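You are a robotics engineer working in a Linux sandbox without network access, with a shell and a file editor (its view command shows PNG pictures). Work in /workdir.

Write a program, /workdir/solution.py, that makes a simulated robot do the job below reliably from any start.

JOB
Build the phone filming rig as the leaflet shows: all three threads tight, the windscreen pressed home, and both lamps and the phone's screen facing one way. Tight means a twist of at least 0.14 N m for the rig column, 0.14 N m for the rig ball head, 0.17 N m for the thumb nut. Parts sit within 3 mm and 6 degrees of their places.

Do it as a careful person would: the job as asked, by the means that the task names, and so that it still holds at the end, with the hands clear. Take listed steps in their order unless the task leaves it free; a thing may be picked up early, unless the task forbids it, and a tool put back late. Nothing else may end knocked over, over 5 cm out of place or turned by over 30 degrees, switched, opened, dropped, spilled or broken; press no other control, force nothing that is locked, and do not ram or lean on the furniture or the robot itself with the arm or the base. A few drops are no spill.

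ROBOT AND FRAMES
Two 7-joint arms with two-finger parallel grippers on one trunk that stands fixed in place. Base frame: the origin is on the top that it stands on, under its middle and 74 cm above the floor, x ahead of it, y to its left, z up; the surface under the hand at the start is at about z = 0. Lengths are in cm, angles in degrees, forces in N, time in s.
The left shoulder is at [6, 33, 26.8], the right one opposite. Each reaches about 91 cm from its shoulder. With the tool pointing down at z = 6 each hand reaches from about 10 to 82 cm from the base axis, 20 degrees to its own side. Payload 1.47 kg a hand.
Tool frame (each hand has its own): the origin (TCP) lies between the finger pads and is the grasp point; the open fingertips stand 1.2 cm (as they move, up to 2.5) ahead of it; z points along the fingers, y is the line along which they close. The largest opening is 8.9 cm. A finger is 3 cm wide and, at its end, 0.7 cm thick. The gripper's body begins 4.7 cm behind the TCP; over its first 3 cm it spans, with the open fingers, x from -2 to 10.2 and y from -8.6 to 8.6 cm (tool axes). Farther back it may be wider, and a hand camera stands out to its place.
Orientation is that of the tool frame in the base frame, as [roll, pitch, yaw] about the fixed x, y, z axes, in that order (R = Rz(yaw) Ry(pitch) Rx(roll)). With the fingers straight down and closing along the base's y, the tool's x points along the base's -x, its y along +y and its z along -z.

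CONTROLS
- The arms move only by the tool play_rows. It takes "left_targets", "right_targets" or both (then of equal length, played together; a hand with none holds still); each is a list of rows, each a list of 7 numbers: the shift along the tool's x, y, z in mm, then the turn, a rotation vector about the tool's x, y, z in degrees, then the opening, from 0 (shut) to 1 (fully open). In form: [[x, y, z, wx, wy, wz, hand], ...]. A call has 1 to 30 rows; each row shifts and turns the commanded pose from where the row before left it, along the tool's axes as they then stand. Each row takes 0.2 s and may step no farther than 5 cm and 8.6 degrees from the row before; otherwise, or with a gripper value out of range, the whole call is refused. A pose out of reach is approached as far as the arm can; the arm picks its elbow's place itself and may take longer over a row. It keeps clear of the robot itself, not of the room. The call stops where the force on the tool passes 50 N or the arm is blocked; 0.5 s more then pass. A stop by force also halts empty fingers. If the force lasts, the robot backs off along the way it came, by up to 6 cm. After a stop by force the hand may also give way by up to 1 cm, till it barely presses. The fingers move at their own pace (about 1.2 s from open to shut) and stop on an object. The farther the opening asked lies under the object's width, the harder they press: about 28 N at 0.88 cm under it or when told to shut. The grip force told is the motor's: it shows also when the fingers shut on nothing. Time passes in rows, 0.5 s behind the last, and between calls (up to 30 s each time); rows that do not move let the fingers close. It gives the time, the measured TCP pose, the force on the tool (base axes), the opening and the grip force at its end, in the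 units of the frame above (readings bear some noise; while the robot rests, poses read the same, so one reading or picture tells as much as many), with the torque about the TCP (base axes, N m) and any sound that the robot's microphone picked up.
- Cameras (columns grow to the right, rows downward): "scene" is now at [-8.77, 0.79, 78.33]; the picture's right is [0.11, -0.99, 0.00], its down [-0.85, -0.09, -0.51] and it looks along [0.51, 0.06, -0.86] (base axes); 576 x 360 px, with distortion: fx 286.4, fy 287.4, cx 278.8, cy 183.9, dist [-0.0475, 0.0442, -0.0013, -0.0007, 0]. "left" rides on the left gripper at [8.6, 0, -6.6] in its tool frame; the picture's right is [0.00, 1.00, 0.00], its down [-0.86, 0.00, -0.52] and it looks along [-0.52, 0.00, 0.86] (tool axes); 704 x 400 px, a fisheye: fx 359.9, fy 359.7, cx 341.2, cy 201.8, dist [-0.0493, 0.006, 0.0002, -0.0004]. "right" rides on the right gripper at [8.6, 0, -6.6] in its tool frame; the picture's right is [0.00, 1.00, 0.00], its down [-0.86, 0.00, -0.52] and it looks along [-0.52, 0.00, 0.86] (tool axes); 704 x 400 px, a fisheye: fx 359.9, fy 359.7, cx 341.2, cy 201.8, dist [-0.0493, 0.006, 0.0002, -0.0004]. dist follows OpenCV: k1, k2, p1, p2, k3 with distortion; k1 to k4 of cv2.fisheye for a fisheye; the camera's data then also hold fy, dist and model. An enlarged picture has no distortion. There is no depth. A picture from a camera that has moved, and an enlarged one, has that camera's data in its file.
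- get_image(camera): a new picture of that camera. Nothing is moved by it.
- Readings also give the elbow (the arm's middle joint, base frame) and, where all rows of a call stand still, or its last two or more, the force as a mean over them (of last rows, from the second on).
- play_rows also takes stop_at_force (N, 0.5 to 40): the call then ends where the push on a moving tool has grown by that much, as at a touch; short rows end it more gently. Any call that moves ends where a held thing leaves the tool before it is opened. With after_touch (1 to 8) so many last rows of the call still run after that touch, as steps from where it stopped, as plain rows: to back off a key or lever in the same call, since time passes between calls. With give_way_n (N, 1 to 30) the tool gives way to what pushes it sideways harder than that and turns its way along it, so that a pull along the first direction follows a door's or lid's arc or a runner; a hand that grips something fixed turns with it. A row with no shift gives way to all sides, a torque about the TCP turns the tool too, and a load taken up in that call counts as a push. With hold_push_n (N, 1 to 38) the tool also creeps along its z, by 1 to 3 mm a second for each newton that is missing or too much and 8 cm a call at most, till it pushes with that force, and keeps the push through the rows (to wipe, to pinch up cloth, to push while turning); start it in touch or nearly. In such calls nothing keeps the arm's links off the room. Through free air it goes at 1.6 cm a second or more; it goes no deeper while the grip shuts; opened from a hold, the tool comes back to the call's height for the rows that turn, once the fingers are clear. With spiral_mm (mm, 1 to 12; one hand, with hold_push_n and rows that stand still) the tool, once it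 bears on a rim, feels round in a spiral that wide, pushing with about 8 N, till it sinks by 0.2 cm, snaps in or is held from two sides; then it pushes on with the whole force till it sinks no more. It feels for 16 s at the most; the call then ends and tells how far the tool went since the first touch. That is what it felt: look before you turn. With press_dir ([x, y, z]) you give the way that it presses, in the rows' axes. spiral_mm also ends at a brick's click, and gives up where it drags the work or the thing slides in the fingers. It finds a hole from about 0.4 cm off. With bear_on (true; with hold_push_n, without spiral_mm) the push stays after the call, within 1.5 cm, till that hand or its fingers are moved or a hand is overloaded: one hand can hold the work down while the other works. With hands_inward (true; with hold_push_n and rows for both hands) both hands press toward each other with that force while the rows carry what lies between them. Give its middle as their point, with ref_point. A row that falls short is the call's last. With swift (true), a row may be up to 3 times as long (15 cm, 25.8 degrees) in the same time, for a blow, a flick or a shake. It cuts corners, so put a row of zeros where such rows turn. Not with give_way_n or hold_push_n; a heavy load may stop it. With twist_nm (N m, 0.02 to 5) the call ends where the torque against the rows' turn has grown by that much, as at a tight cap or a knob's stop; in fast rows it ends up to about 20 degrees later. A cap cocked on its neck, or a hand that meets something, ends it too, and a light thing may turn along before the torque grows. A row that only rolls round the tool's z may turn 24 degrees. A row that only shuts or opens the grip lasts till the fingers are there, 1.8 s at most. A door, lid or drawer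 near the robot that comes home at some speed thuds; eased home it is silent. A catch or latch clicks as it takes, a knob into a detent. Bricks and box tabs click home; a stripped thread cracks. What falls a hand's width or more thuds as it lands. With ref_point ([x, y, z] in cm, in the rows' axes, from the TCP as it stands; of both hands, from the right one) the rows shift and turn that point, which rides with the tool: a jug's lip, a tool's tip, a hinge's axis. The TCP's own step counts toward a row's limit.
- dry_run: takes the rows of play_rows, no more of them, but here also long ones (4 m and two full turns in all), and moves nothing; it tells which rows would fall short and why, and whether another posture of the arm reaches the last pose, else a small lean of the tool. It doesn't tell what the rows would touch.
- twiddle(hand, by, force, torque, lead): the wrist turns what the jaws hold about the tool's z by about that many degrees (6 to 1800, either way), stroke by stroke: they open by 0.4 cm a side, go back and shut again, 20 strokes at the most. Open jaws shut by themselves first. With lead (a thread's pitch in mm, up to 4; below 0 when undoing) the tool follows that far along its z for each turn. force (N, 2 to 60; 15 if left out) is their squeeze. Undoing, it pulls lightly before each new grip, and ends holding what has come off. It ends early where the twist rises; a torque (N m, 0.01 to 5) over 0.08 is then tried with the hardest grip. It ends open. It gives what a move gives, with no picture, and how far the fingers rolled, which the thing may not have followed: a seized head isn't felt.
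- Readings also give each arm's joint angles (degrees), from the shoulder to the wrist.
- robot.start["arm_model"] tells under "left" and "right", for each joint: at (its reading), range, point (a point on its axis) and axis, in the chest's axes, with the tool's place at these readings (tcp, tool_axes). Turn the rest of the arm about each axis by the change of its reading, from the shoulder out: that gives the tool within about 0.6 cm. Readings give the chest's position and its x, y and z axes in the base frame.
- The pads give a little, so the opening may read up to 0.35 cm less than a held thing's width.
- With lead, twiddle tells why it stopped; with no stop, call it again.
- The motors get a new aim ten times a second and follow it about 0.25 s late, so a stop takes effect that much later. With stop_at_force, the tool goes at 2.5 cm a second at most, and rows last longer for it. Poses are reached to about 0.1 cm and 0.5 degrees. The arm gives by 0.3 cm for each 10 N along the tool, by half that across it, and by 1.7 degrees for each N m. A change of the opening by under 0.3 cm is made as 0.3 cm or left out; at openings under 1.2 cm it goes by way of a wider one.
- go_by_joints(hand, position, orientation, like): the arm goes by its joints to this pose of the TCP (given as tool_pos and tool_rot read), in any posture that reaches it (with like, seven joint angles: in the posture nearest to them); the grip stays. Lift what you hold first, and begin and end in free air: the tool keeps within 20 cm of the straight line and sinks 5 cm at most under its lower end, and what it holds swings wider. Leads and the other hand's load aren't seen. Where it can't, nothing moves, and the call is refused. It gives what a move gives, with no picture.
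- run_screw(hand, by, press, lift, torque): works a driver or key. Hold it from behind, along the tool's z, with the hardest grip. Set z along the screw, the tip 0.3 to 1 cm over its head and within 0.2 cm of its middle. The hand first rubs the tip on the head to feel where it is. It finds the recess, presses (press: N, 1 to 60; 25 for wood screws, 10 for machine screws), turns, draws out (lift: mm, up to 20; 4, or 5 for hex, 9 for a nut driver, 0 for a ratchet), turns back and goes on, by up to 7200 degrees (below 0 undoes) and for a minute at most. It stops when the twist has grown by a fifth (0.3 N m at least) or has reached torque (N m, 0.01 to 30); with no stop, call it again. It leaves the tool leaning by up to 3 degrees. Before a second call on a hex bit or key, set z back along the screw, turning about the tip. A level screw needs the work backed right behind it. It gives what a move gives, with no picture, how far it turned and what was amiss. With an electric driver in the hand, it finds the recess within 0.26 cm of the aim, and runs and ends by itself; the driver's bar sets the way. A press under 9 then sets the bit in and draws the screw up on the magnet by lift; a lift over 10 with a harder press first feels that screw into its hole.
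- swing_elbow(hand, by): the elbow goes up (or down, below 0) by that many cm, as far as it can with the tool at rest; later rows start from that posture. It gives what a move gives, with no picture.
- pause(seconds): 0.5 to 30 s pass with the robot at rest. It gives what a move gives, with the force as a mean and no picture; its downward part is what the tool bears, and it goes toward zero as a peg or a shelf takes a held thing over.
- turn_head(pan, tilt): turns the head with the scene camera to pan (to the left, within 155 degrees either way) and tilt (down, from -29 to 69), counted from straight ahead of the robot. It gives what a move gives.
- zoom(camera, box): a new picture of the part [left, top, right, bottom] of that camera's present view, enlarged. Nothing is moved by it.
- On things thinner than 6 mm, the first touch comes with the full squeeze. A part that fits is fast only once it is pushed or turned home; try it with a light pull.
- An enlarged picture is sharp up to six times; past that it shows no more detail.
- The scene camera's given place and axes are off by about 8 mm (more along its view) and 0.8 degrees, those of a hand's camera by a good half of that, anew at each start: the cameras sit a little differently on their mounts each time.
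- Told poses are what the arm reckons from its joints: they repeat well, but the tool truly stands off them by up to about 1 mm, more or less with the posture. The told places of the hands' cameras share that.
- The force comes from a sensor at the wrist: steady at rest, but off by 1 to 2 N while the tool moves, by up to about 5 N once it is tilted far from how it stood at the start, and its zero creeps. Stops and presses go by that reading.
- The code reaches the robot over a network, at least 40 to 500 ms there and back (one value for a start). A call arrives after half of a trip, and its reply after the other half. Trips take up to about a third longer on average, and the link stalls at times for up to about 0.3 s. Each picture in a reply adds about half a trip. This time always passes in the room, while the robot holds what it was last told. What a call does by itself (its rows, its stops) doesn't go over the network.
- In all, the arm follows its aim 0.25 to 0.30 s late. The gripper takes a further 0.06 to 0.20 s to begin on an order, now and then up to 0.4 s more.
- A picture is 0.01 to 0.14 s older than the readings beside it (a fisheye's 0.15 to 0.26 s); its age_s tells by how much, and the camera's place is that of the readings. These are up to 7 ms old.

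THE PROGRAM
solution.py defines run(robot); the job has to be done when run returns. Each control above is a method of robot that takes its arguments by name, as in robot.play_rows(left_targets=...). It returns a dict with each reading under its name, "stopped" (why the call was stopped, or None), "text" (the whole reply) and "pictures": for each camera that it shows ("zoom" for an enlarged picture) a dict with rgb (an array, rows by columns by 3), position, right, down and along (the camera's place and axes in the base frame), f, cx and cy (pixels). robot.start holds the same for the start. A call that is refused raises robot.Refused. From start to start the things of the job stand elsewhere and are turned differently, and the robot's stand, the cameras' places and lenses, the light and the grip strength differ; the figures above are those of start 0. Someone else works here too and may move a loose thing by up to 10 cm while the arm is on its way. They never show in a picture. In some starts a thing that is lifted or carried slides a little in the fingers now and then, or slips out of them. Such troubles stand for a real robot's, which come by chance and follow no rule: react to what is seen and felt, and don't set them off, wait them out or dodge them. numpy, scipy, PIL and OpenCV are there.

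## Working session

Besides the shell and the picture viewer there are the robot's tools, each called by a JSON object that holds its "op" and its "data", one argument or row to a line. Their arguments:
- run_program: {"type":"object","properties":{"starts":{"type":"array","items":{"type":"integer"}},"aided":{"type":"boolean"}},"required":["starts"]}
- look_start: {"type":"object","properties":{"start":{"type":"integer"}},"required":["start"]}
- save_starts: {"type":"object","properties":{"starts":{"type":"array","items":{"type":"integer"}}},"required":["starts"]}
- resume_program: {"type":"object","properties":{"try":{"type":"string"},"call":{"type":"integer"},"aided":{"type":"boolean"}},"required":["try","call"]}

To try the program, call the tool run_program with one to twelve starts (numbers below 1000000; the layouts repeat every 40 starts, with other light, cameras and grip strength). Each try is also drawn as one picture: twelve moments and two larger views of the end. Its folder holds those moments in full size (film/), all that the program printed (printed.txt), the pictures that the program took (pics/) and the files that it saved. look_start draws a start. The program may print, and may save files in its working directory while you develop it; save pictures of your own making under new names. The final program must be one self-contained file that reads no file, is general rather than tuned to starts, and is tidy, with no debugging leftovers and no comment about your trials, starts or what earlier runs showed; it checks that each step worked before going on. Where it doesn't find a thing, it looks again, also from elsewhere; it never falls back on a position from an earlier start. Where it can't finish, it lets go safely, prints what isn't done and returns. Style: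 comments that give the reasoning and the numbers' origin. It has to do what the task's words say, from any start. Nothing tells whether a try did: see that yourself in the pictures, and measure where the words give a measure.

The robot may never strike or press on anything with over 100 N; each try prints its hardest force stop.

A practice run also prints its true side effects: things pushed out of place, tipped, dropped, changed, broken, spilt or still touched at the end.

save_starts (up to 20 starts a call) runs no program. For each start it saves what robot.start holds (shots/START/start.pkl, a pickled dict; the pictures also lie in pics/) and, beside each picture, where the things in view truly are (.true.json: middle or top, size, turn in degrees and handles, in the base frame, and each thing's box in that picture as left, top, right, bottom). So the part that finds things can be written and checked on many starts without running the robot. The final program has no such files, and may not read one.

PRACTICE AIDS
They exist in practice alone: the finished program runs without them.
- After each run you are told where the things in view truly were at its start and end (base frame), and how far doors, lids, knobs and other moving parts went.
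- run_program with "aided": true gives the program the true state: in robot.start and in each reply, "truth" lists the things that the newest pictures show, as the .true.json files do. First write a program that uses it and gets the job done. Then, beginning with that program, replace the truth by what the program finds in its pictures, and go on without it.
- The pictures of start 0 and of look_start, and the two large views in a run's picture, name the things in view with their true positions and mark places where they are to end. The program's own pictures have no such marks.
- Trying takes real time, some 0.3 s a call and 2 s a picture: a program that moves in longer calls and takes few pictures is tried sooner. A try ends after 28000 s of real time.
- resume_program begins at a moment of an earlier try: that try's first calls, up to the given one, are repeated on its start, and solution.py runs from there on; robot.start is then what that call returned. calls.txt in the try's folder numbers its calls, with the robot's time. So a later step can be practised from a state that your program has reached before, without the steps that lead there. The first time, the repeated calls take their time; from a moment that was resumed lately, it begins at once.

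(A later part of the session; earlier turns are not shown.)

```bash
cd /workdir && cat src/60_handle.py src/65_mount.py
```

```text
# ---------------------------------------------------------------- taking, carrying and letting go

def corners(*bodies):
    return np.concatenate([apply(b.T, b.shape.all_corners) for b in bodies])


def measure(job, parts, views, sigma):
    """Fits parts that rest together.  `sigma`: along the table, upward, in lean and in yaw."""
    along, up, tilt, yaw = sigma
    body = joined(parts) if len(parts) > 1 else parts[0]
    others = [b for b in job.bodies() if b not in parts and all(b is not hand.held for hand in job.hands)]
    fit = Fit(views, body, others, pose(body.middle()), [along, along, up, tilt, tilt, yaw])
    note("measure", parts[-1].name, len(views), fit, fit.newest)
    return fit


def locate(job, parts, views, sigma, least):
    """Corrects the pose of these parts and of all that they carry, if the newest view bears it out."""
    fit = measure(job, parts, views, sigma)
    if fit.newest < least:
        raise Trouble(f"the {parts[-1].name} isn't where it was", parts[-1].middle())
    move_along([p for p in job.parts.values() if parts[0] in p.stack()], fit.T @ inv(parts[0].T))
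    return fit.quality


def look_from_the_side(hand, part, tool):
    """A view of a part from over a pose of the tool, with the wrist rolled aside; in a list, empty if there is none."""
    roll = -hand.arm.roll_sense * np.sign(hand.arm.solve([tool], hand.q)[0][0, 6] or 1)  # toward the middle of its range
    poses = [tool @ shift(z=-extra) @ turn("z", a * roll) for a in (110, -110, 70, -70, 0) for extra in (4, 9)]
    return [hand.look(corners(part), 2)] if hand.go_to_first(poses) else []


def take(job, move):
    """Grips a part and lifts it.  One picture can't tell depth well, so it is first seen from two sides."""
    part, hand, grip = move.part, move.hand, move.grip
    job.other(hand).park()
    hand.set_width(grip.open)
    before = grip.T @ shift(z=-retreat(part, grip))
    views = look_from_the_side(hand, part, part.T @ before)
    roughly, finely = (0.6, 0.1, 1, part.yaw_for(0.4)), (0.2, 0.15, 0.5, part.yaw_for(0.1))
    if views:
        locate(job, [part], views, roughly, 0.55)
    hand.travel(part.T @ before)
    views.append(hand.look(corners(part), 1.5))
    seen = locate(job, [part], views, finely if len(views) > 1 else roughly, 0.6)
    if seen < 0.9 and (len(part.spins) == 1 or lean(part.T) > 45):  # some parts look much the same end for end
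        with imagined({part: part.reversed()}):
            fit = measure(job, [part], views, roughly)
        if fit.quality > seen + 0.05:
            part.T = fit.T
            raise Trouble(f"the {part.name} is the other way round")
    hand.go(part.T @ before)
    if not hand.slide(part.T @ grip.T, 0.5, stop_at_force=5):
        raise Trouble(f"the fingers met something at the {part.name}", part.middle())
    hand.set_width(0)
    note("width", hand.width, hand.reading("grip_force"), hand.force)
    if not grip.holds(hand.width):
        hand.set_width(grip.open)
        raise Trouble(f"the fingers missed the {part.name}", part.middle())
    hand.held, hand.grip, hand.origin = part, grip, part.T
    hand.hold, hand.depth_error = inv(hand.T) @ part.T, None
    check_hold(job, hand)
    if not hand.slide(shift(z=3) @ hand.T, 0.4, stop_at_force=12):  # the heaviest part weighs 2.2 N
        raise Trouble(f"the {part.name} is caught on something", part.middle())


def check_hold(job, hand):
    """Measures how the part sits in the fingers, in which it may have slid or tipped.

    The first picture is taken while the part's place is still known from two sides.  What that
    picture gets wrong in depth is taken out of the later ones.
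    """
    part = hand.held
    view = hand.look(corners(part), 1.5)
    body = Body(part.shape, part.T)
    if hand.grip.soft:  # the foam is squashed between the jaws
        squash = inv(hand.hold) @ np.diag([1, min(hand.width / hand.grip.width, 1), 1, 1]) @ hand.hold
        body.shape = Shape(*[(colour, apply(squash, c)) for colour, c in zip(part.shape.colours, part.shape.corners)])
    pads, others = hand.T @ shift(z=fingertip(hand.width) - 1), [b for b in job.bodies() if b is not part]
    fit = Fit([view], body, others, pads, [0.2, 0.15, 0.25, 0.7, 1.5, 1.0])
    if fit.quality < 0.85:
        loose = Fit([view], body, others, pads, [0.5, 0.1, 0.6, 0.7, 8, 1.0])
        fit = loose if loose.quality > fit.quality + 0.05 else fit
    note("hold", part.name, fit, hand.depth_error, hand.width)
    if fit.quality < 0.5:  # nothing is learnt, and the sense of touch has to do
        return
    sight = unit(part.middle() - view.eye)
    if hand.depth_error is None:
        hand.depth_error = (apply(fit.T, part.shape.middle) - part.middle()) @ sight
    part.T = shift(*(-hand.depth_error * sight)) @ fit.T
    hand.hold = inv(hand.T) @ part.T


def open_hand(hand):
    hand.held = None
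    hand.set_width(hand.grip.open)


def draw_back(hand, part):
    hand.go(hand.T @ shift(z=-retreat(part, hand.grip) - 1), 1.0)


def check_rest(job, hand, part):
    """Checks that a part that has been let go is at its pose, to 3 mm and 4 degrees."""
    def is_off(fit):
        return (fit.quality < 0.55 or np.linalg.norm(apply(fit.T, part.shape.middle) - part.middle()) > 0.3
                or apart(fit.T, part.T)[1] > 4)

    views = [hand.look(corners(part), 2)]
    if is_off(measure(job, [part], views, (0.2, 0.2, 1, 2))):
        views += look_from_the_side(hand, part, hand.T)
        fit = measure(job, [part], views, (0.4, 0.4, 4, 4))
        if is_off(fit):
            part.T, part.lost = fit.T, fit.quality < 0.55
            raise Trouble(f"the {part.name} doesn't sit as it should", part.middle())


def put_down(job, hand, goal):
    """Sets the held part on the table."""
    part = hand.held
    hand.travel(shift(z=5) @ goal @ inv(hand.hold))
    check_hold(job, hand)
    tool = goal @ inv(hand.hold)
    if not hand.slide(shift(z=0.6) @ tool, 0.5, stop_at_force=5):
        raise Trouble("something is in the way on the table", goal[:3, 3])
    hand.slide(shift(z=-0.5) @ tool, 0.05, stop_at_force=2.5)
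    note("put down", (hand.T - tool)[:3, 3], hand.force)
    open_hand(hand)
    part.T = goal
    draw_back(hand, part)
    locate(job, [part], [hand.look(corners(part), 1.5)], (0.3, 0.1, 0.5, 3), 0.55)


def line_up(job, step, move):
    """Brings the held part over its seat, both being measured with the same camera; gives its goal."""
    hand, receiver = move.hand, job.parts[step.on]
    # The screwed stand is one piece, and its wide foot tells best where its axis is.
    receivers = receiver.stack() if receiver.kind in ROUND + ("base",) else [receiver]
    spin, above, views = inv(upright(place_of(job, step))) @ move.goal, shift(z=step.entry + 0.8), []
    spin = turn("z", heading(spin[:3, 0]))
    for side in (1, -1):  # the held part hides what is right under it
        tool = above @ place_of(job, step) @ spin @ inv(hand.hold)
        if hand.go_to_first([tool @ shift(-4, side * y, -z) for y in (7, 4) for z in (2, 5, 8, 11)]):
            views.append(hand.look(corners(*receivers), 1.5))
            views[-1].gripper = joined([views[-1].gripper, move.part])
    if not views:
        raise NoWay(f"the {receiver.name} can't be looked at")
    sigma = {"bar": (0.25, 0.15, 0.2, 2.5), "lamp": (0.25, 0.15, 0.4, 2), "cradle": (0.25, 0.15, 0.4, 2),
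             "microphone": (0.25, 0.15, 0.4, 2)}.get(receiver.kind, (0.3, 0.15, 0.02, 0.01))
    locate(job, receivers, views, sigma, 0.5)
    goal = place_of(job, step) @ spin
    hand.travel(shift(z=1) @ above @ goal @ inv(hand.hold))
    check_hold(job, hand)
    return goal


# ---------------------------------------------------------------- fitting parts to the rig

GIVE = np.array([0.015, 0.015, 0.04])  # cm for each newton: the arm's give, and along the tool the pads' too
# Where to try next when a part bears on a rim.  The chamfers catch it from about 1 mm off.
PECKS = [shift(), *[shift(*turn("z", a)[:2, 0] * r) for r, first in ((0.13, 90), (0.26, 45)) for a in first + np.array([0, 180, 90, 270])]]
# Pitch in mm, and the twist in N m that the job asks for.
THREADS = {"column": (1.5, 0.14), "ball head": (1.5, 0.14), "nut": (1.25, 0.17)}
EXTRA_TWIST = 0.06  # the wrist's reading is good to about 0.02 N m


def height_over(hand, goal):
    return (hand.T @ hand.hold)[2, 3] - goal[2, 3]


def touch_down(hand, goal, entry):
    """Lowers the held part, giving way to the side; gives the height over the goal at which it came to bear."""
    free = hand.rest()

    def sink(to, step):
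        drop = height_over(hand, goal) - to
        return drop <= 0 or hand.slide(shift(z=-drop) @ hand.T, step, stop_at_force=3)

    for _ in range(6):
        # The arm stops a quarter of a second late, so it creeps wherever a touch is likely.
        if sink(entry + 0.3, 0.2) and sink(entry - 0.5, 0.04) and sink(0.4, 0.12) and sink(-0.6, 0.04):
            break
        note("stop", height_over(hand, goal), hand.force - free)
        if height_over(hand, goal) < 0.25:
            break
        hand.go(shift(z=-0.12) @ hand.T)
        push = hand.rest() - free
        note("bears", height_over(hand, goal), push, hand.reading("wrist_torque"))
        if np.hypot(*push[:2]) > 0.7:
            hand.go(shift(*(push[:2] * GIVE[:2] + unit(push[:2]) * 0.02), 0.05) @ hand.T)
        elif push[2] > 2:
            break
    return height_over(hand, goal)


def feel_back_wall(hand, goal):
    """The cradle's back wall stands 8 mm higher than its sides.  Lays the phone's lower edge against it."""
    front = goal @ shift(y=-0.25) @ inv(hand.hold)
    hand.go(shift(z=5.2) @ front)
    if hand.slide(shift(z=4.4) @ front, 0.06, stop_at_force=3):
        free, back = hand.rest(), goal[:3, 1]
        for _ in range(8):
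            hand.go(shift(*0.07 * back) @ hand.T)
            push = (free - hand.rest()) @ back
            note("wall", (inv(goal) @ hand.T @ hand.hold)[:3, 3], push, hand.reading("wrist_torque"))
            if push > 0.7:
                break


def lower_in(job, hand, goal, entry, deep_enough=0.25, feel=None):
    """Sinks the held part into its seat.  Where it bears too high, it is lifted and tried a little to the side."""
    for peck in PECKS:
        hand.go(shift(z=entry + 0.5) @ goal @ peck @ inv(hand.hold))
        if feel:
            feel(hand, goal @ peck)
        height = touch_down(hand, goal, entry)
        note("down", hand.held.name, height)
        if -0.4 < height < deep_enough:
            return
        hand.go(shift(z=entry + 1 - height) @ hand.T, 0.5)
        check_hold(job, hand)
    raise Trouble(f"the {hand.held.name} doesn't go into its seat", goal[:3, 3])


def set_in(job, step, hand, goal):
    """For the bar, the feet on their pegs, the filters and the phone: all rest in place by their weight."""
    part = hand.held
    if part.kind == "phone":
        lower_in(job, hand, goal, 4.0, feel=feel_back_wall)
    else:
        lower_in(job, hand, goal, step.entry)
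    open_hand(hand)
    part.T = goal
    draw_back(hand, part)


def press_on(job, step, hand, goal):
    """Slips the windscreen over the microphone and presses it home with the shut fingers, till it snaps."""
    part = hand.held
    job.snapped = False
    lower_in(job, hand, goal, step.entry, step.entry - 1)
    hand.slide(goal @ inv(hand.hold), 0.1, stop_at_force=8)
    note("pushed", height_over(hand, goal), hand.force, job.snapped)
    open_hand(hand)
    draw_back(hand, part)
    hand.set_width(0)
    tip = goal @ shift(z=part.shape.all_corners[:, 2].max() + fingertip(0))
    home = pose(tip[:3, 3], hand.T[:3, :3])
    hand.go(shift(z=part.T[2, 3] - goal[2, 3] + 0.8) @ home, 0.5)
    if hand.slide(shift(z=-0.7) @ home, 0.1, stop_at_force=3):
        raise Trouble("the windscreen isn't on the microphone", goal[:3, 3])
    for force in (10, 17, 24, 31, 38):  # such a fit takes up to 35 N
        hand.play(np.zeros((12, 6)), hold_push_n=force)
        note("pressed", force, hand.T[2, 3] - home[2, 3], hand.force, job.snapped)
        if job.snapped:
            break
    hand.go(shift(z=4) @ home, 0.5)
    part.T = goal
    hand.set_width(hand.grip.open)


# -- threads

def wind_back(hand, to):
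    """Rolls the tool till the wrist's last joint stands `to` degrees clockwise of its middle."""
    by = to - hand.arm.roll_sense * math.degrees(hand.q[6])
    n = int(abs(by) / 20) + 1
    hand.play([[0, 0, 0, 0, 0, by / n]] * n)


def turn_held(hand, degrees, **options):
    """Turns the held part clockwise about its own axis."""
    n = math.ceil(degrees / 7)
    axis = upright(hand.T @ hand.hold)
    row = pose_twist(inv(hand.T) @ axis @ turn("z", -degrees / n) @ inv(axis) @ hand.T) * ROW_UNITS
    hand.play([row] * n, **options)


def start_thread(job, hand, goal, entry):
    """Gives the held part most of a turn under a light push, and tries with a pull whether it has caught."""
    for peck in PECKS[:5]:
        wind_back(hand, -170)
        spin = turn("z", heading((inv(goal) @ hand.T @ hand.hold)[:3, 0]))
        tool = goal @ peck @ spin @ inv(hand.hold)
        hand.go(shift(z=entry + 0.4) @ tool, 0.5)
        free = hand.rest()
        if hand.slide(shift(z=entry - 0.7) @ tool, 0.04, stop_at_force=3):
            break
        note("touch", height_over(hand, goal), hand.force - free)
        for _ in range(4):
            turn_held(hand, 80, hold_push_n=4)
            note("turn", height_over(hand, goal), hand.force - free, hand.reading("wrist_torque"), np.degrees(hand.q[6]))
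        for _ in range(4):  # till the tool bears nothing, so that the part's axis is the thread's
            push = hand.rest() - free
            note("ease", push)
            if np.linalg.norm(push) < 1:
                break
            hand.go(shift(*push * GIVE) @ hand.T)
        hand.go(shift(z=0.3) @ hand.T, 0.1)
        pull = (free - hand.rest())[2]
        note("pull", pull)
        if pull > 2:
            hand.go(shift(z=-0.3) @ hand.T, 0.1)
            return
        hand.go(shift(z=1) @ hand.T, 0.5)
        check_hold(job, hand)
    raise Trouble(f"the {hand.held.name}'s thread doesn't catch", goal[:3, 3])


def tighten(hand, twist):
    """Turns in small steps with the hardest grip till the wrist feels this twist; gives the most that it felt.

    The jaws slip over the nut's lobes, so they may have to turn by a whole lobe, 45 degrees, to bite.
    """
    def felt():
        hand.rest()
        return hand.reading("wrist_torque")[2]

    hand.set_width(hand.grip.width + 1)
    wind_back(hand, min(hand.arm.roll_sense * math.degrees(hand.q[6]) - 20, 90))
    zero, twists = (felt() + felt()) / 2, []
    hand.set_width(0)
    for _ in range(20):
        hand.play([[0, 0, 0, 0, 0, 3]])
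        twists.append(felt() - zero)
        if min(twists[-2:]) > twist - 0.02 and twists[-1] >= twist:
            break
    note("twists", np.array(twists), hand.width, hand.reading("grip_force"), hand.force)
    return max(twists)


def screw_on(job, step, hand, goal):
    part = hand.held
    pitch, asked = THREADS[part.name]
    start_thread(job, hand, goal, step.entry)
    part.on, axis = job.parts[step.on], hand.T @ hand.hold
    open_hand(hand)
    hand.go(shift(*axis[:3, 3]) @ shift(z=hand.grip.T[2, 3]) @ turn("z", heading(hand.T[:3, 0])) @ DOWN, 0.3)
    wind_back(hand, -90)
    part.T = goal
    for _ in range(4):  # four to five turns bring it home, and a call makes about three
        reply = hand.command("twiddle", hand=hand.side, by=1800, force=15, lead=pitch, torque=asked + 0.04)
        hand.opening = hand.width / FULL_WIDTH
        note("twiddle", reply["text"].split("\n")[-3:], hand.T[2, 3] - goal[2, 3] - hand.grip.T[2, 3])
        if reply["stopped"]:
            break
    twist = 0
    for _ in range(3):
        if twist < asked + EXTRA_TWIST / 2:
            twist = tighten(hand, asked + EXTRA_TWIST)
    open_hand(hand)
    draw_back(hand, part)
    if twist < asked:
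        raise Trouble(f"the {part.name} doesn't get tight")


def find_bar_again(job, hand):
    """The bar turns along clockwise as the nut gets tight."""
    bar = job.parts["bar"]
    views, before = [hand.look(corners(job.parts["nut"]), 6)], bar.T
    for yaw in range(-8, -180, -14):
        bar.T = before @ turn("z", yaw)
        with contextlib.suppress(Trouble):
            locate(job, [bar], views, (0.1, 0.1, 0.1, 6), 0.7)
            return
    bar.T = before
```

```bash
cd /workdir && cat src/10_shape.py src/15_parts.py src/48_survey.py
```

```text
# ---------------------------------------------------------------- solid models

def box(x, y, z, bevel=0.0):
    """Corners of a box.  Each extent is (low, high) or a half width; edges may be bevelled."""
    lo, hi = np.array([e if np.ndim(e) else (-e, e) for e in (x, y, z)], float).T
    signs = np.array(list(itertools.product((-1, 1), repeat=3)))
    inner = (lo + hi) / 2 + signs * ((hi - lo) / 2 - bevel)
    if not bevel:
        return inner
    ways = unit([w for w in itertools.product((0, 1), repeat=3) if 0 < sum(w) < 3])
    return np.concatenate([inner + signs * w * bevel for w in ways])


def lathe(*profile, sides=32):
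    """Corners of a body of revolution about z, from (z, radius) pairs."""
    a = np.arange(sides) * 2 * np.pi / sides
    grow = 2 / (1 + np.cos(np.pi / sides))  # the polygon then has the circle's mean radius
    return np.concatenate([np.c_[r * grow * np.cos(a), r * grow * np.sin(a), np.full(sides, z)]
                           for z, r in profile])


class Shape:
    """A union of convex pieces, each given as (colour, corners) and right to within `accuracy`.

    An `unseen` piece is only an obstacle.
    """

    def __init__(self, *pieces, unseen=None, accuracy=0.03):
        self.accuracy = accuracy
        self.colours = [colour for colour, _ in pieces]
        self.corners = [np.asarray(c, float) for _, c in pieces]
        self.all_corners = np.concatenate(self.corners)
        self.planes, self.balls, self.triangles, volumes = [], [], [], []
        ends, faces, owner = [], [], []
        for k, c in enumerate(self.corners):
            hull = ConvexHull(c)
            self.planes.append(np.unique(hull.equations.round(5), axis=0))
            middle = (c.min(0) + c.max(0)) / 2
            self.balls.append((middle, np.linalg.norm(c - middle, axis=1).max()))
            self.triangles.append(c[hull.simplices])
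            volumes.append(hull.volume)
            for v in range(3):
                other = hull.neighbors[:, v]
                bent = (hull.equations[:, :3] * hull.equations[other, :3]).sum(1) < 0.99999
                keep = bent & (np.arange(len(other)) < other)
                ends.append(c[np.delete(hull.simplices, v, 1)[keep]])
                faces.append(np.stack([hull.equations[keep], hull.equations[other[keep]]], 1))
                owner.append(np.full(keep.sum(), k))
        self.ends, self.faces, self.owner = map(np.concatenate, (ends, faces, owner))
        if unseen is not None:
            self.triangles.append(unseen[ConvexHull(unseen).simplices])
        self.sharp = (self.faces[:, 0, :3] * self.faces[:, 1, :3]).sum(1) < 0.5
        self.middle = (self.all_corners.min(0) + self.all_corners.max(0)) / 2
        self.centroid = np.average([middle for middle, _ in self.balls], 0, volumes)
        self.radius = np.linalg.norm(self.all_corners - self.middle, axis=1).max()
        self._cloud = None

    def cloud(self):
        """Points on the surface, close enough together that no finger fits between them."""
        if self._cloud is None:
            gap = 0.5 if self.radius < 20 else 1.5
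            points = []
            for a, b, c in np.concatenate(self.triangles):
                n = int(max(np.linalg.norm(b - a), np.linalg.norm(c - a)) / gap) + 1
                i, j = np.nonzero(np.add.outer(np.arange(n + 1), np.arange(n + 1)) <= n)
                points.append(a + np.outer(i / n, b - a) + np.outer(j / n, c - a))
            points = np.concatenate([self.all_corners] + points)
            self._cloud = points[np.unique((points / gap).round(), axis=0, return_index=True)[1]]
        return self._cloud

    def contour(self, eye, gap, creases):
        """Points, directions and pieces of the edges that an eye would see on each piece alone."""
        front = self.faces[..., :3] @ eye + self.faces[..., 3] > 0
        rim = front[:, 0] != front[:, 1]
        use = rim | (front.all(1) & self.sharp & creases)
        a, b = self.ends[use, 0], self.ends[use, 1]
        seen = np.linalg.norm(np.cross(b - a, unit(a - eye)), axis=1)
        total = np.concatenate([[0], np.cumsum(seen)])
        at = np.arange(gap / 2, total[-1], gap)
        k = np.searchsorted(total, at) - 1
        points = a[k] + (b - a)[k] * ((at - total[k]) / seen[k])[:, None]
        return points, unit(b - a)[k], self.owner[use][k], rim[use][k]

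    def cast(self, eye, rays):
        """How far each ray runs to the shape (inf for a miss), and which piece it meets."""
        depth, piece = np.full(len(rays), np.inf), np.full(len(rays), -1)
        for k, (planes, (middle, radius)) in enumerate(zip(self.planes, self.balls)):
            to = middle - eye
            near = np.nonzero(to @ to - np.maximum(rays @ to, 0) ** 2 < radius ** 2)[0]
            if not len(near):
                continue
            slope = rays[near] @ planes[:, :3].T
            t = -(planes[:, :3] @ eye + planes[:, 3]) / np.where(abs(slope) < 1e-12, 1e-12, slope)
            enter = np.where(slope < 0, t, -np.inf).max(1)
            leave = np.where(slope < 0, np.inf, t).min(1)
            hit = (enter < leave) & (enter > 0) & (enter < depth[near] - 1e-4)
            depth[near[hit]], piece[near[hit]] = enter[hit], k
        return depth, piece


# ---------------------------------------------------------------- the parts
#
# All sizes were measured on close pictures of the parts.  A part's z axis points up on the finished
# rig and starts at its underside; the lamps, the cradle and the phone face -y.

def both_sides(corners):
    return ("black", corners), ("black", corners * [-1, 1, 1])


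def stud(low, high, radius):
    return "steel", lathe((low, radius), (high - 0.1, radius), (high, radius - 0.1), sides=16)


FOOT = ("black", box(1.3, 1.3, (0, 1.7), 0.05))  # its square socket takes a peg
PEGS = (-14.5, -6.4, 6.4, 14.5)
BALL_HEAD = (("black", lathe((0, 1.66), (0.08, 1.75), (3.1, 1.75), (3.63, 1.33))),
             ("steel", lathe((3.5, 1.18), (3.9, 1.18), (4.3, 1.04), (4.62, 0.77), (4.83, 0.42), sides=24)),
             ("steel", lathe((4.83, 0.42), (5.35, 0.42), sides=16)),
             ("black", lathe((5.35, 1.9), (5.45, 1.98), (6.05, 1.98), (6.15, 1.9))), stud(6.15, 7.9, 0.28))
SHAPES = {
    "base": Shape(("black", lathe((0, 6.9), (0.1, 7.0), (1.27, 7.0), (1.6, 6.65), sides=96)),
                  ("black", lathe((1.6, 1.5), (2.0, 1.5))), stud(2.0, 2.7, 0.39)),
    "column": Shape(("black", lathe((0, 1.2), (0.05, 1.24), (0.9, 1.24))),
                    ("steel", lathe((0.9, 1.2), (6.0, 1.2))), stud(6.0, 6.7, 0.39)),
    # The ball head's side knob may point anywhere, so it is kept clear of but not matched.
    "ball head": Shape(*BALL_HEAD, unseen=lathe((1.4, 2.95), (2.8, 2.95))),
    "bar": Shape(("steel", box(16.2, 1.4, (0, 1.2), 0.05)),
                 *[("brass", np.concatenate([box(0.5, 0.5, (1.2, 2.22)), box(0.35, 0.35, (1.2, 2.4))]) + [x, 0, 0])
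                   for x in PEGS]),
    # The nut's eight lobes stand about 0.6 mm in and out of this mean radius.
    "nut": Shape(("brass", lathe((0, 0.68), (0.06, 0.75), (0.75, 0.75))),
                 ("blue", lathe((0.75, 0.7), (0.88, 1.17), (1.97, 1.17), (2.1, 0.85))), accuracy=0.06),
    "lamp": Shape(FOOT, ("black", box(2.9, (-1.0, 1.2), (1.7, 6.7), 0.12)),
                  *both_sides(box((2.6, 2.9), (-1.6, -1.0), (2.0, 6.7), 0.04)),
                  *both_sides(box((2.2, 2.6), (-1.6, -1.4), (2.0, 6.6))),
                  ("black", box(2.9, (-1.6, -1.0), (1.7, 2.0), 0.04)),
                  ("panel", box(2.4, (-1.02, -0.98), (2.3, 6.25)))),
    "cradle": Shape(FOOT, ("black", box(4.05, (-0.68, 0.9), (1.7, 2.2), 0.08)),
                    ("black", box(4.05, (0.48, 0.9), (2.2, 7.0), 0.1)),
                    *both_sides(box((3.66, 4.05), (-0.68, 0.48), (2.2, 6.2), 0.04)),
                    *both_sides(box((3.15, 3.66), (-0.68, -0.48), (2.2, 6.05)))),
    "microphone": Shape(FOOT, ("black", lathe((1.7, 0.95), (5.2, 0.95))),
                        ("steel", lathe((5.2, 0.95), (7.3, 0.95), (7.6, 0.72)))),
    "windscreen": Shape(("red", lathe((0, 1.7), (3.15, 1.7), (3.83, 1.58), (4.39, 1.18), (4.7, 0.47)))),
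    "phone": Shape(("teal", np.concatenate([
        apply(shift(x, 0, z) @ turn("x", 90), lathe((-0.43, 0.7), (-0.31, 0.8), (0.31, 0.8), (0.43, 0.7), sides=16))
        for x in (-2.8, 2.8) for z in (0.8, 14.0)])),
        ("screen", box(3.2, (-0.44, -0.42), (0.4, 14.4))), ("screen", box((0.85, 3.05), (0.42, 0.44), (11.8, 14.2)))),
    **{colour + " filter": Shape((colour, np.concatenate([box(2.55, 0.15, (0.12, 4.7)), box(2.43, 0.07, (0, 4.7))])),
                                 (colour, box(1.1, 0.15, (4.7, 6.4)))) for colour in ("white", "orange")},
}

# Where the wooden rack holds its things.
RACK = {"white filter": shift(0, -4.5, 1.6), "orange filter": shift(0, -0.5, 1.6), "phone": shift(0, 4.0, 0.6)}
EMPTY_RACK = Shape(("wood", box(4.8, 6.0, (0, 2.6))))
# The leaflet is a card that leans on a prop, and a partition stands behind it.
LEAFLET = Shape(("paper", np.array([[x, y, z] for x in (-21, 21) for y, z in ((-9.65, 0), (9.65, 0), (3.7, 26.5))])),
                accuracy=0.3)
PARTITION = Shape(("paper", box(80, (0, 0.2), (0, 36))))


# ---------------------------------------------------------------- surveying the table

# Where the left camera looks down from; the right one mirrors it.  At this height the gripper
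# passes over the leaflet and the partition, and the views overlap on all of the table.
STATIONS = ((14, 68, 52), (34, 44, 52), (36, 10, 52), (20, 12, 52))
MORE_STATIONS = ((24, 56, 50), (46, 28, 50), (44, -8, 50), (26, -6, 50), (14, 14, 50))
# The big things come first, so that a small one is not taken for a piece of them.
BY_SIZE = ("bar", "phone", "lamp 1", "lamp 2", "cradle", "ball head", "microphone", "column", "windscreen",
           "orange filter", "white filter", "nut")


def tour(job, stations):
    """Wide pictures from both hands, each as (hand, view, the robot's balls)."""
    shots = []
    for hand, side in zip(job.hands, (1, -1)):
        hand.set_width(FULL_WIDTH)
        for x, y, z in stations:
            shot = hand.look_down([(x, side * y, z)])
            if shot:
                shots.append((hand, *shot))
    return shots


def sightings_of(shots):
    """Shots as sightings, by the cameras' mounts as they are known by now."""
    for hand, view, _ in shots:
        view.T = view.told @ hand.mount
        if hand.table_colour is None:
            hand.table_colour = table_colour([v for h, v, _ in shots if h is hand])
    return [Sighting(view, hand.table_colour, balls) for hand, view, balls in shots]


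def map_table(job, sightings):
    """The grid points within the outline of the bare table, but for those under the robot."""
    bare = cv2.morphologyEx((Chart(sightings, []).layer(0)[1] > 0.8).astype(np.uint8), cv2.MORPH_OPEN, np.ones((3, 3)))
    _, labels, stats, _ = cv2.connectedComponentsWithStats(bare)
    largest = labels == 1 + stats[1:, cv2.CC_STAT_AREA].argmax()
    table = cv2.fillConvexPoly(np.zeros_like(bare), cv2.convexHull(cv2.findNonZero(largest.astype(np.uint8))), 1) > 0
    for foot in [np.zeros(3)] + [hand.arm.shoulder for hand in job.hands]:
        table &= np.linalg.norm(GRID - foot[:2], axis=2) > 8
    return table


def partition_behind(leaflet, table):
    """The partition stands along that edge of the table which the leaflet has its back to."""
    points = np.concatenate([GRID[table], apply(leaflet.T, leaflet.shape.all_corners)[:, :2]])
    middle, back = points.mean(0), heading(leaflet.T[:3, 1])
    distance, yaw = min((((points - middle) @ turn("z", a)[:2, 0]).max(), a) for a in back + np.arange(-20, 21))
    return Body(PARTITION, shift(*middle) @ turn("z", yaw - 90) @ shift(y=distance))


def find_furniture(job, sightings):
    """Finds the leaflet, the partition, the base and the rack with its things; whether all were there."""
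    job.table, job.fixed = map_table(job, sightings), []
    full_rack = joined([Body(EMPTY_RACK, np.eye(4))] + [Body(SHAPES[name], T) for name, T in RACK.items()]).shape
    found = []
    for shape, spins in ((LEAFLET, 1), (SHAPES["base"], 360), (full_rack, 1)):
        chart = Chart(sightings, found[:], job.table)
        if job.calibrated:
            score, T = chart.find(shape, [np.eye(4)], spins)
        else:  # the views may be a cm apart as yet, so that only the colours count
            score, T = chart.guesses(shape, np.eye(4), 360 / spins, 1)[0]
            score -= 0.5
        note("furniture", score, T[:2, 3] if T is not None else None)
        if score < 0.35:
            return False
        found.append(Body(shape, shift(*T[:2, 3]) @ turn("z", heading(T[:3, 0]))))
    leaflet, base, rack = found
    if leaflet.T[:2, 1] @ (leaflet.T - base.T)[:2, 3] < 0:  # it faces the work
        leaflet.T = leaflet.T @ turn("z", 180)
    job.fixed = [leaflet, Body(EMPTY_RACK, rack.T), partition_behind(leaflet, job.table)]
    for name, T in {"base": base.T, **{name: rack.T @ T for name, T in RACK.items()}}.items():
        job.parts[name].T, job.parts[name].lost = T, False
    return True


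def search(job, sightings, least):
    """Looks for the lost parts in these sightings; whether none is left."""
    table = cv2.dilate(job.table.astype(np.uint8), np.ones((17, 17))) > 0  # shadows can eat into its outline
    for part in (job.parts[name] for name in BY_SIZE):
        if part.lost:
            chart = Chart(sightings, job.bodies(), table)
            score, T = chart.find(part.shape, part.rests, 360 if part.kind in ROUND else len(part.spins))
            note("search", part.name, score, T[:3, 3] if T is not None else None, lean(T) if T is not None else None)
            if score > least:
                part.T, part.lost = T, False
    return not any(part.lost for part in job.parts.values())


def survey(job):
    """Finds all things, and calibrates both cameras on the way."""
    job.floor = 36  # the partition's height, until it is known where things stand
    for hand in job.hands:
        hand.go(shift(z=max(job.floor + 8 - hand.T[2, 3], 1)) @ hand.T, 3.5)
    shots = tour(job, STATIONS)
    if not find_furniture(job, sightings_of(shots)):
        shots += tour(job, MORE_STATIONS)
        if not find_furniture(job, sightings_of(shots)):
            raise Trouble("the leaflet, the base or the rack can't be found")
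    job.floor = 6  # the fingertips then pass over the parts, which are not known yet
    base = job.parts["base"]
    for hand in job.hands:
        job.other(hand).park()
        calibrate(hand, base, [b for b in job.bodies() if b is not base])
    job.calibrated, sightings = True, sightings_of(shots)
    if not (find_furniture(job, sightings) and search(job, sightings, 0.6)):
        sightings = sightings_of(shots + tour(job, MORE_STATIONS))
        if not find_furniture(job, sightings):
            raise Trouble("the leaflet, the base or the rack can't be found")
        search(job, sightings, 0.45)
    job.floor = 0


def review(job, sightings):
    """Checks that the rig and the loose parts are where they were; gives the parts that are not."""
    rig = [part for part in job.parts.values() if part.fitted]
    whole = joined(rig)
    chart = Chart(sightings, [b for b in job.bodies() if b not in rig], job.table)
    score, T = chart.confirm(whole.shape, whole.T)
    note("review rig", score)
    if score is not None and score < 0.5:
        score, T = max((score, T), chart.find(whole.shape, [np.eye(4)], 1 if job.parts["bar"].fitted else 360),
                       key=lambda found: found[0])
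    if score is not None and score > 0.4:
        move_along(rig, shift(*T[:2, 3]) @ turn("z", heading(T[:3, 0])) @ inv(whole.T))
    gone = []
    for part in job.parts.values():
        if not part.fitted and not part.lost:
            score, T = Chart(sightings, [b for b in job.bodies() if b is not part]).confirm(part.shape, part.T)
            note("review", part.name, score)
            if score is not None and score < 0.35:
                gone.append(part)
    return gone


def look_again(job, point):
    """Looks round a point for what has been moved or dropped, and then, if need be, all over the table."""
    hand = min(job.hands, key=lambda h: abs(np.linalg.norm((point - h.arm.shoulder)[:2]) - 42))
    hand.set_width(FULL_WIDTH)
    way = pose(point * [1, 1, 0]) @ turn("z", heading(point - hand.arm.shoulder))
    near = [hand.look_down([apply(way, (x * share, y * share, z)) for share in (1, 0.4) for z in (42, 52)])
            for x, y in ((-8, 14), (-8, -14), (8, 0))]
    shots, doubtful = [(hand, *shot) for shot in near if shot], set()
    for stations, least in (((), 0.6), (STATIONS, 0.55), (MORE_STATIONS, 0.4)):
        shots += tour(job, stations) if stations else []
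        if shots:
            sightings = sightings_of(shots)
            for part in review(job, sightings):
                part.lost = True
                doubtful.add(part)
            if search(job, sightings, least):
                return
    for part in doubtful:  # it is nowhere else, so a close look will tell
        part.lost = False
```

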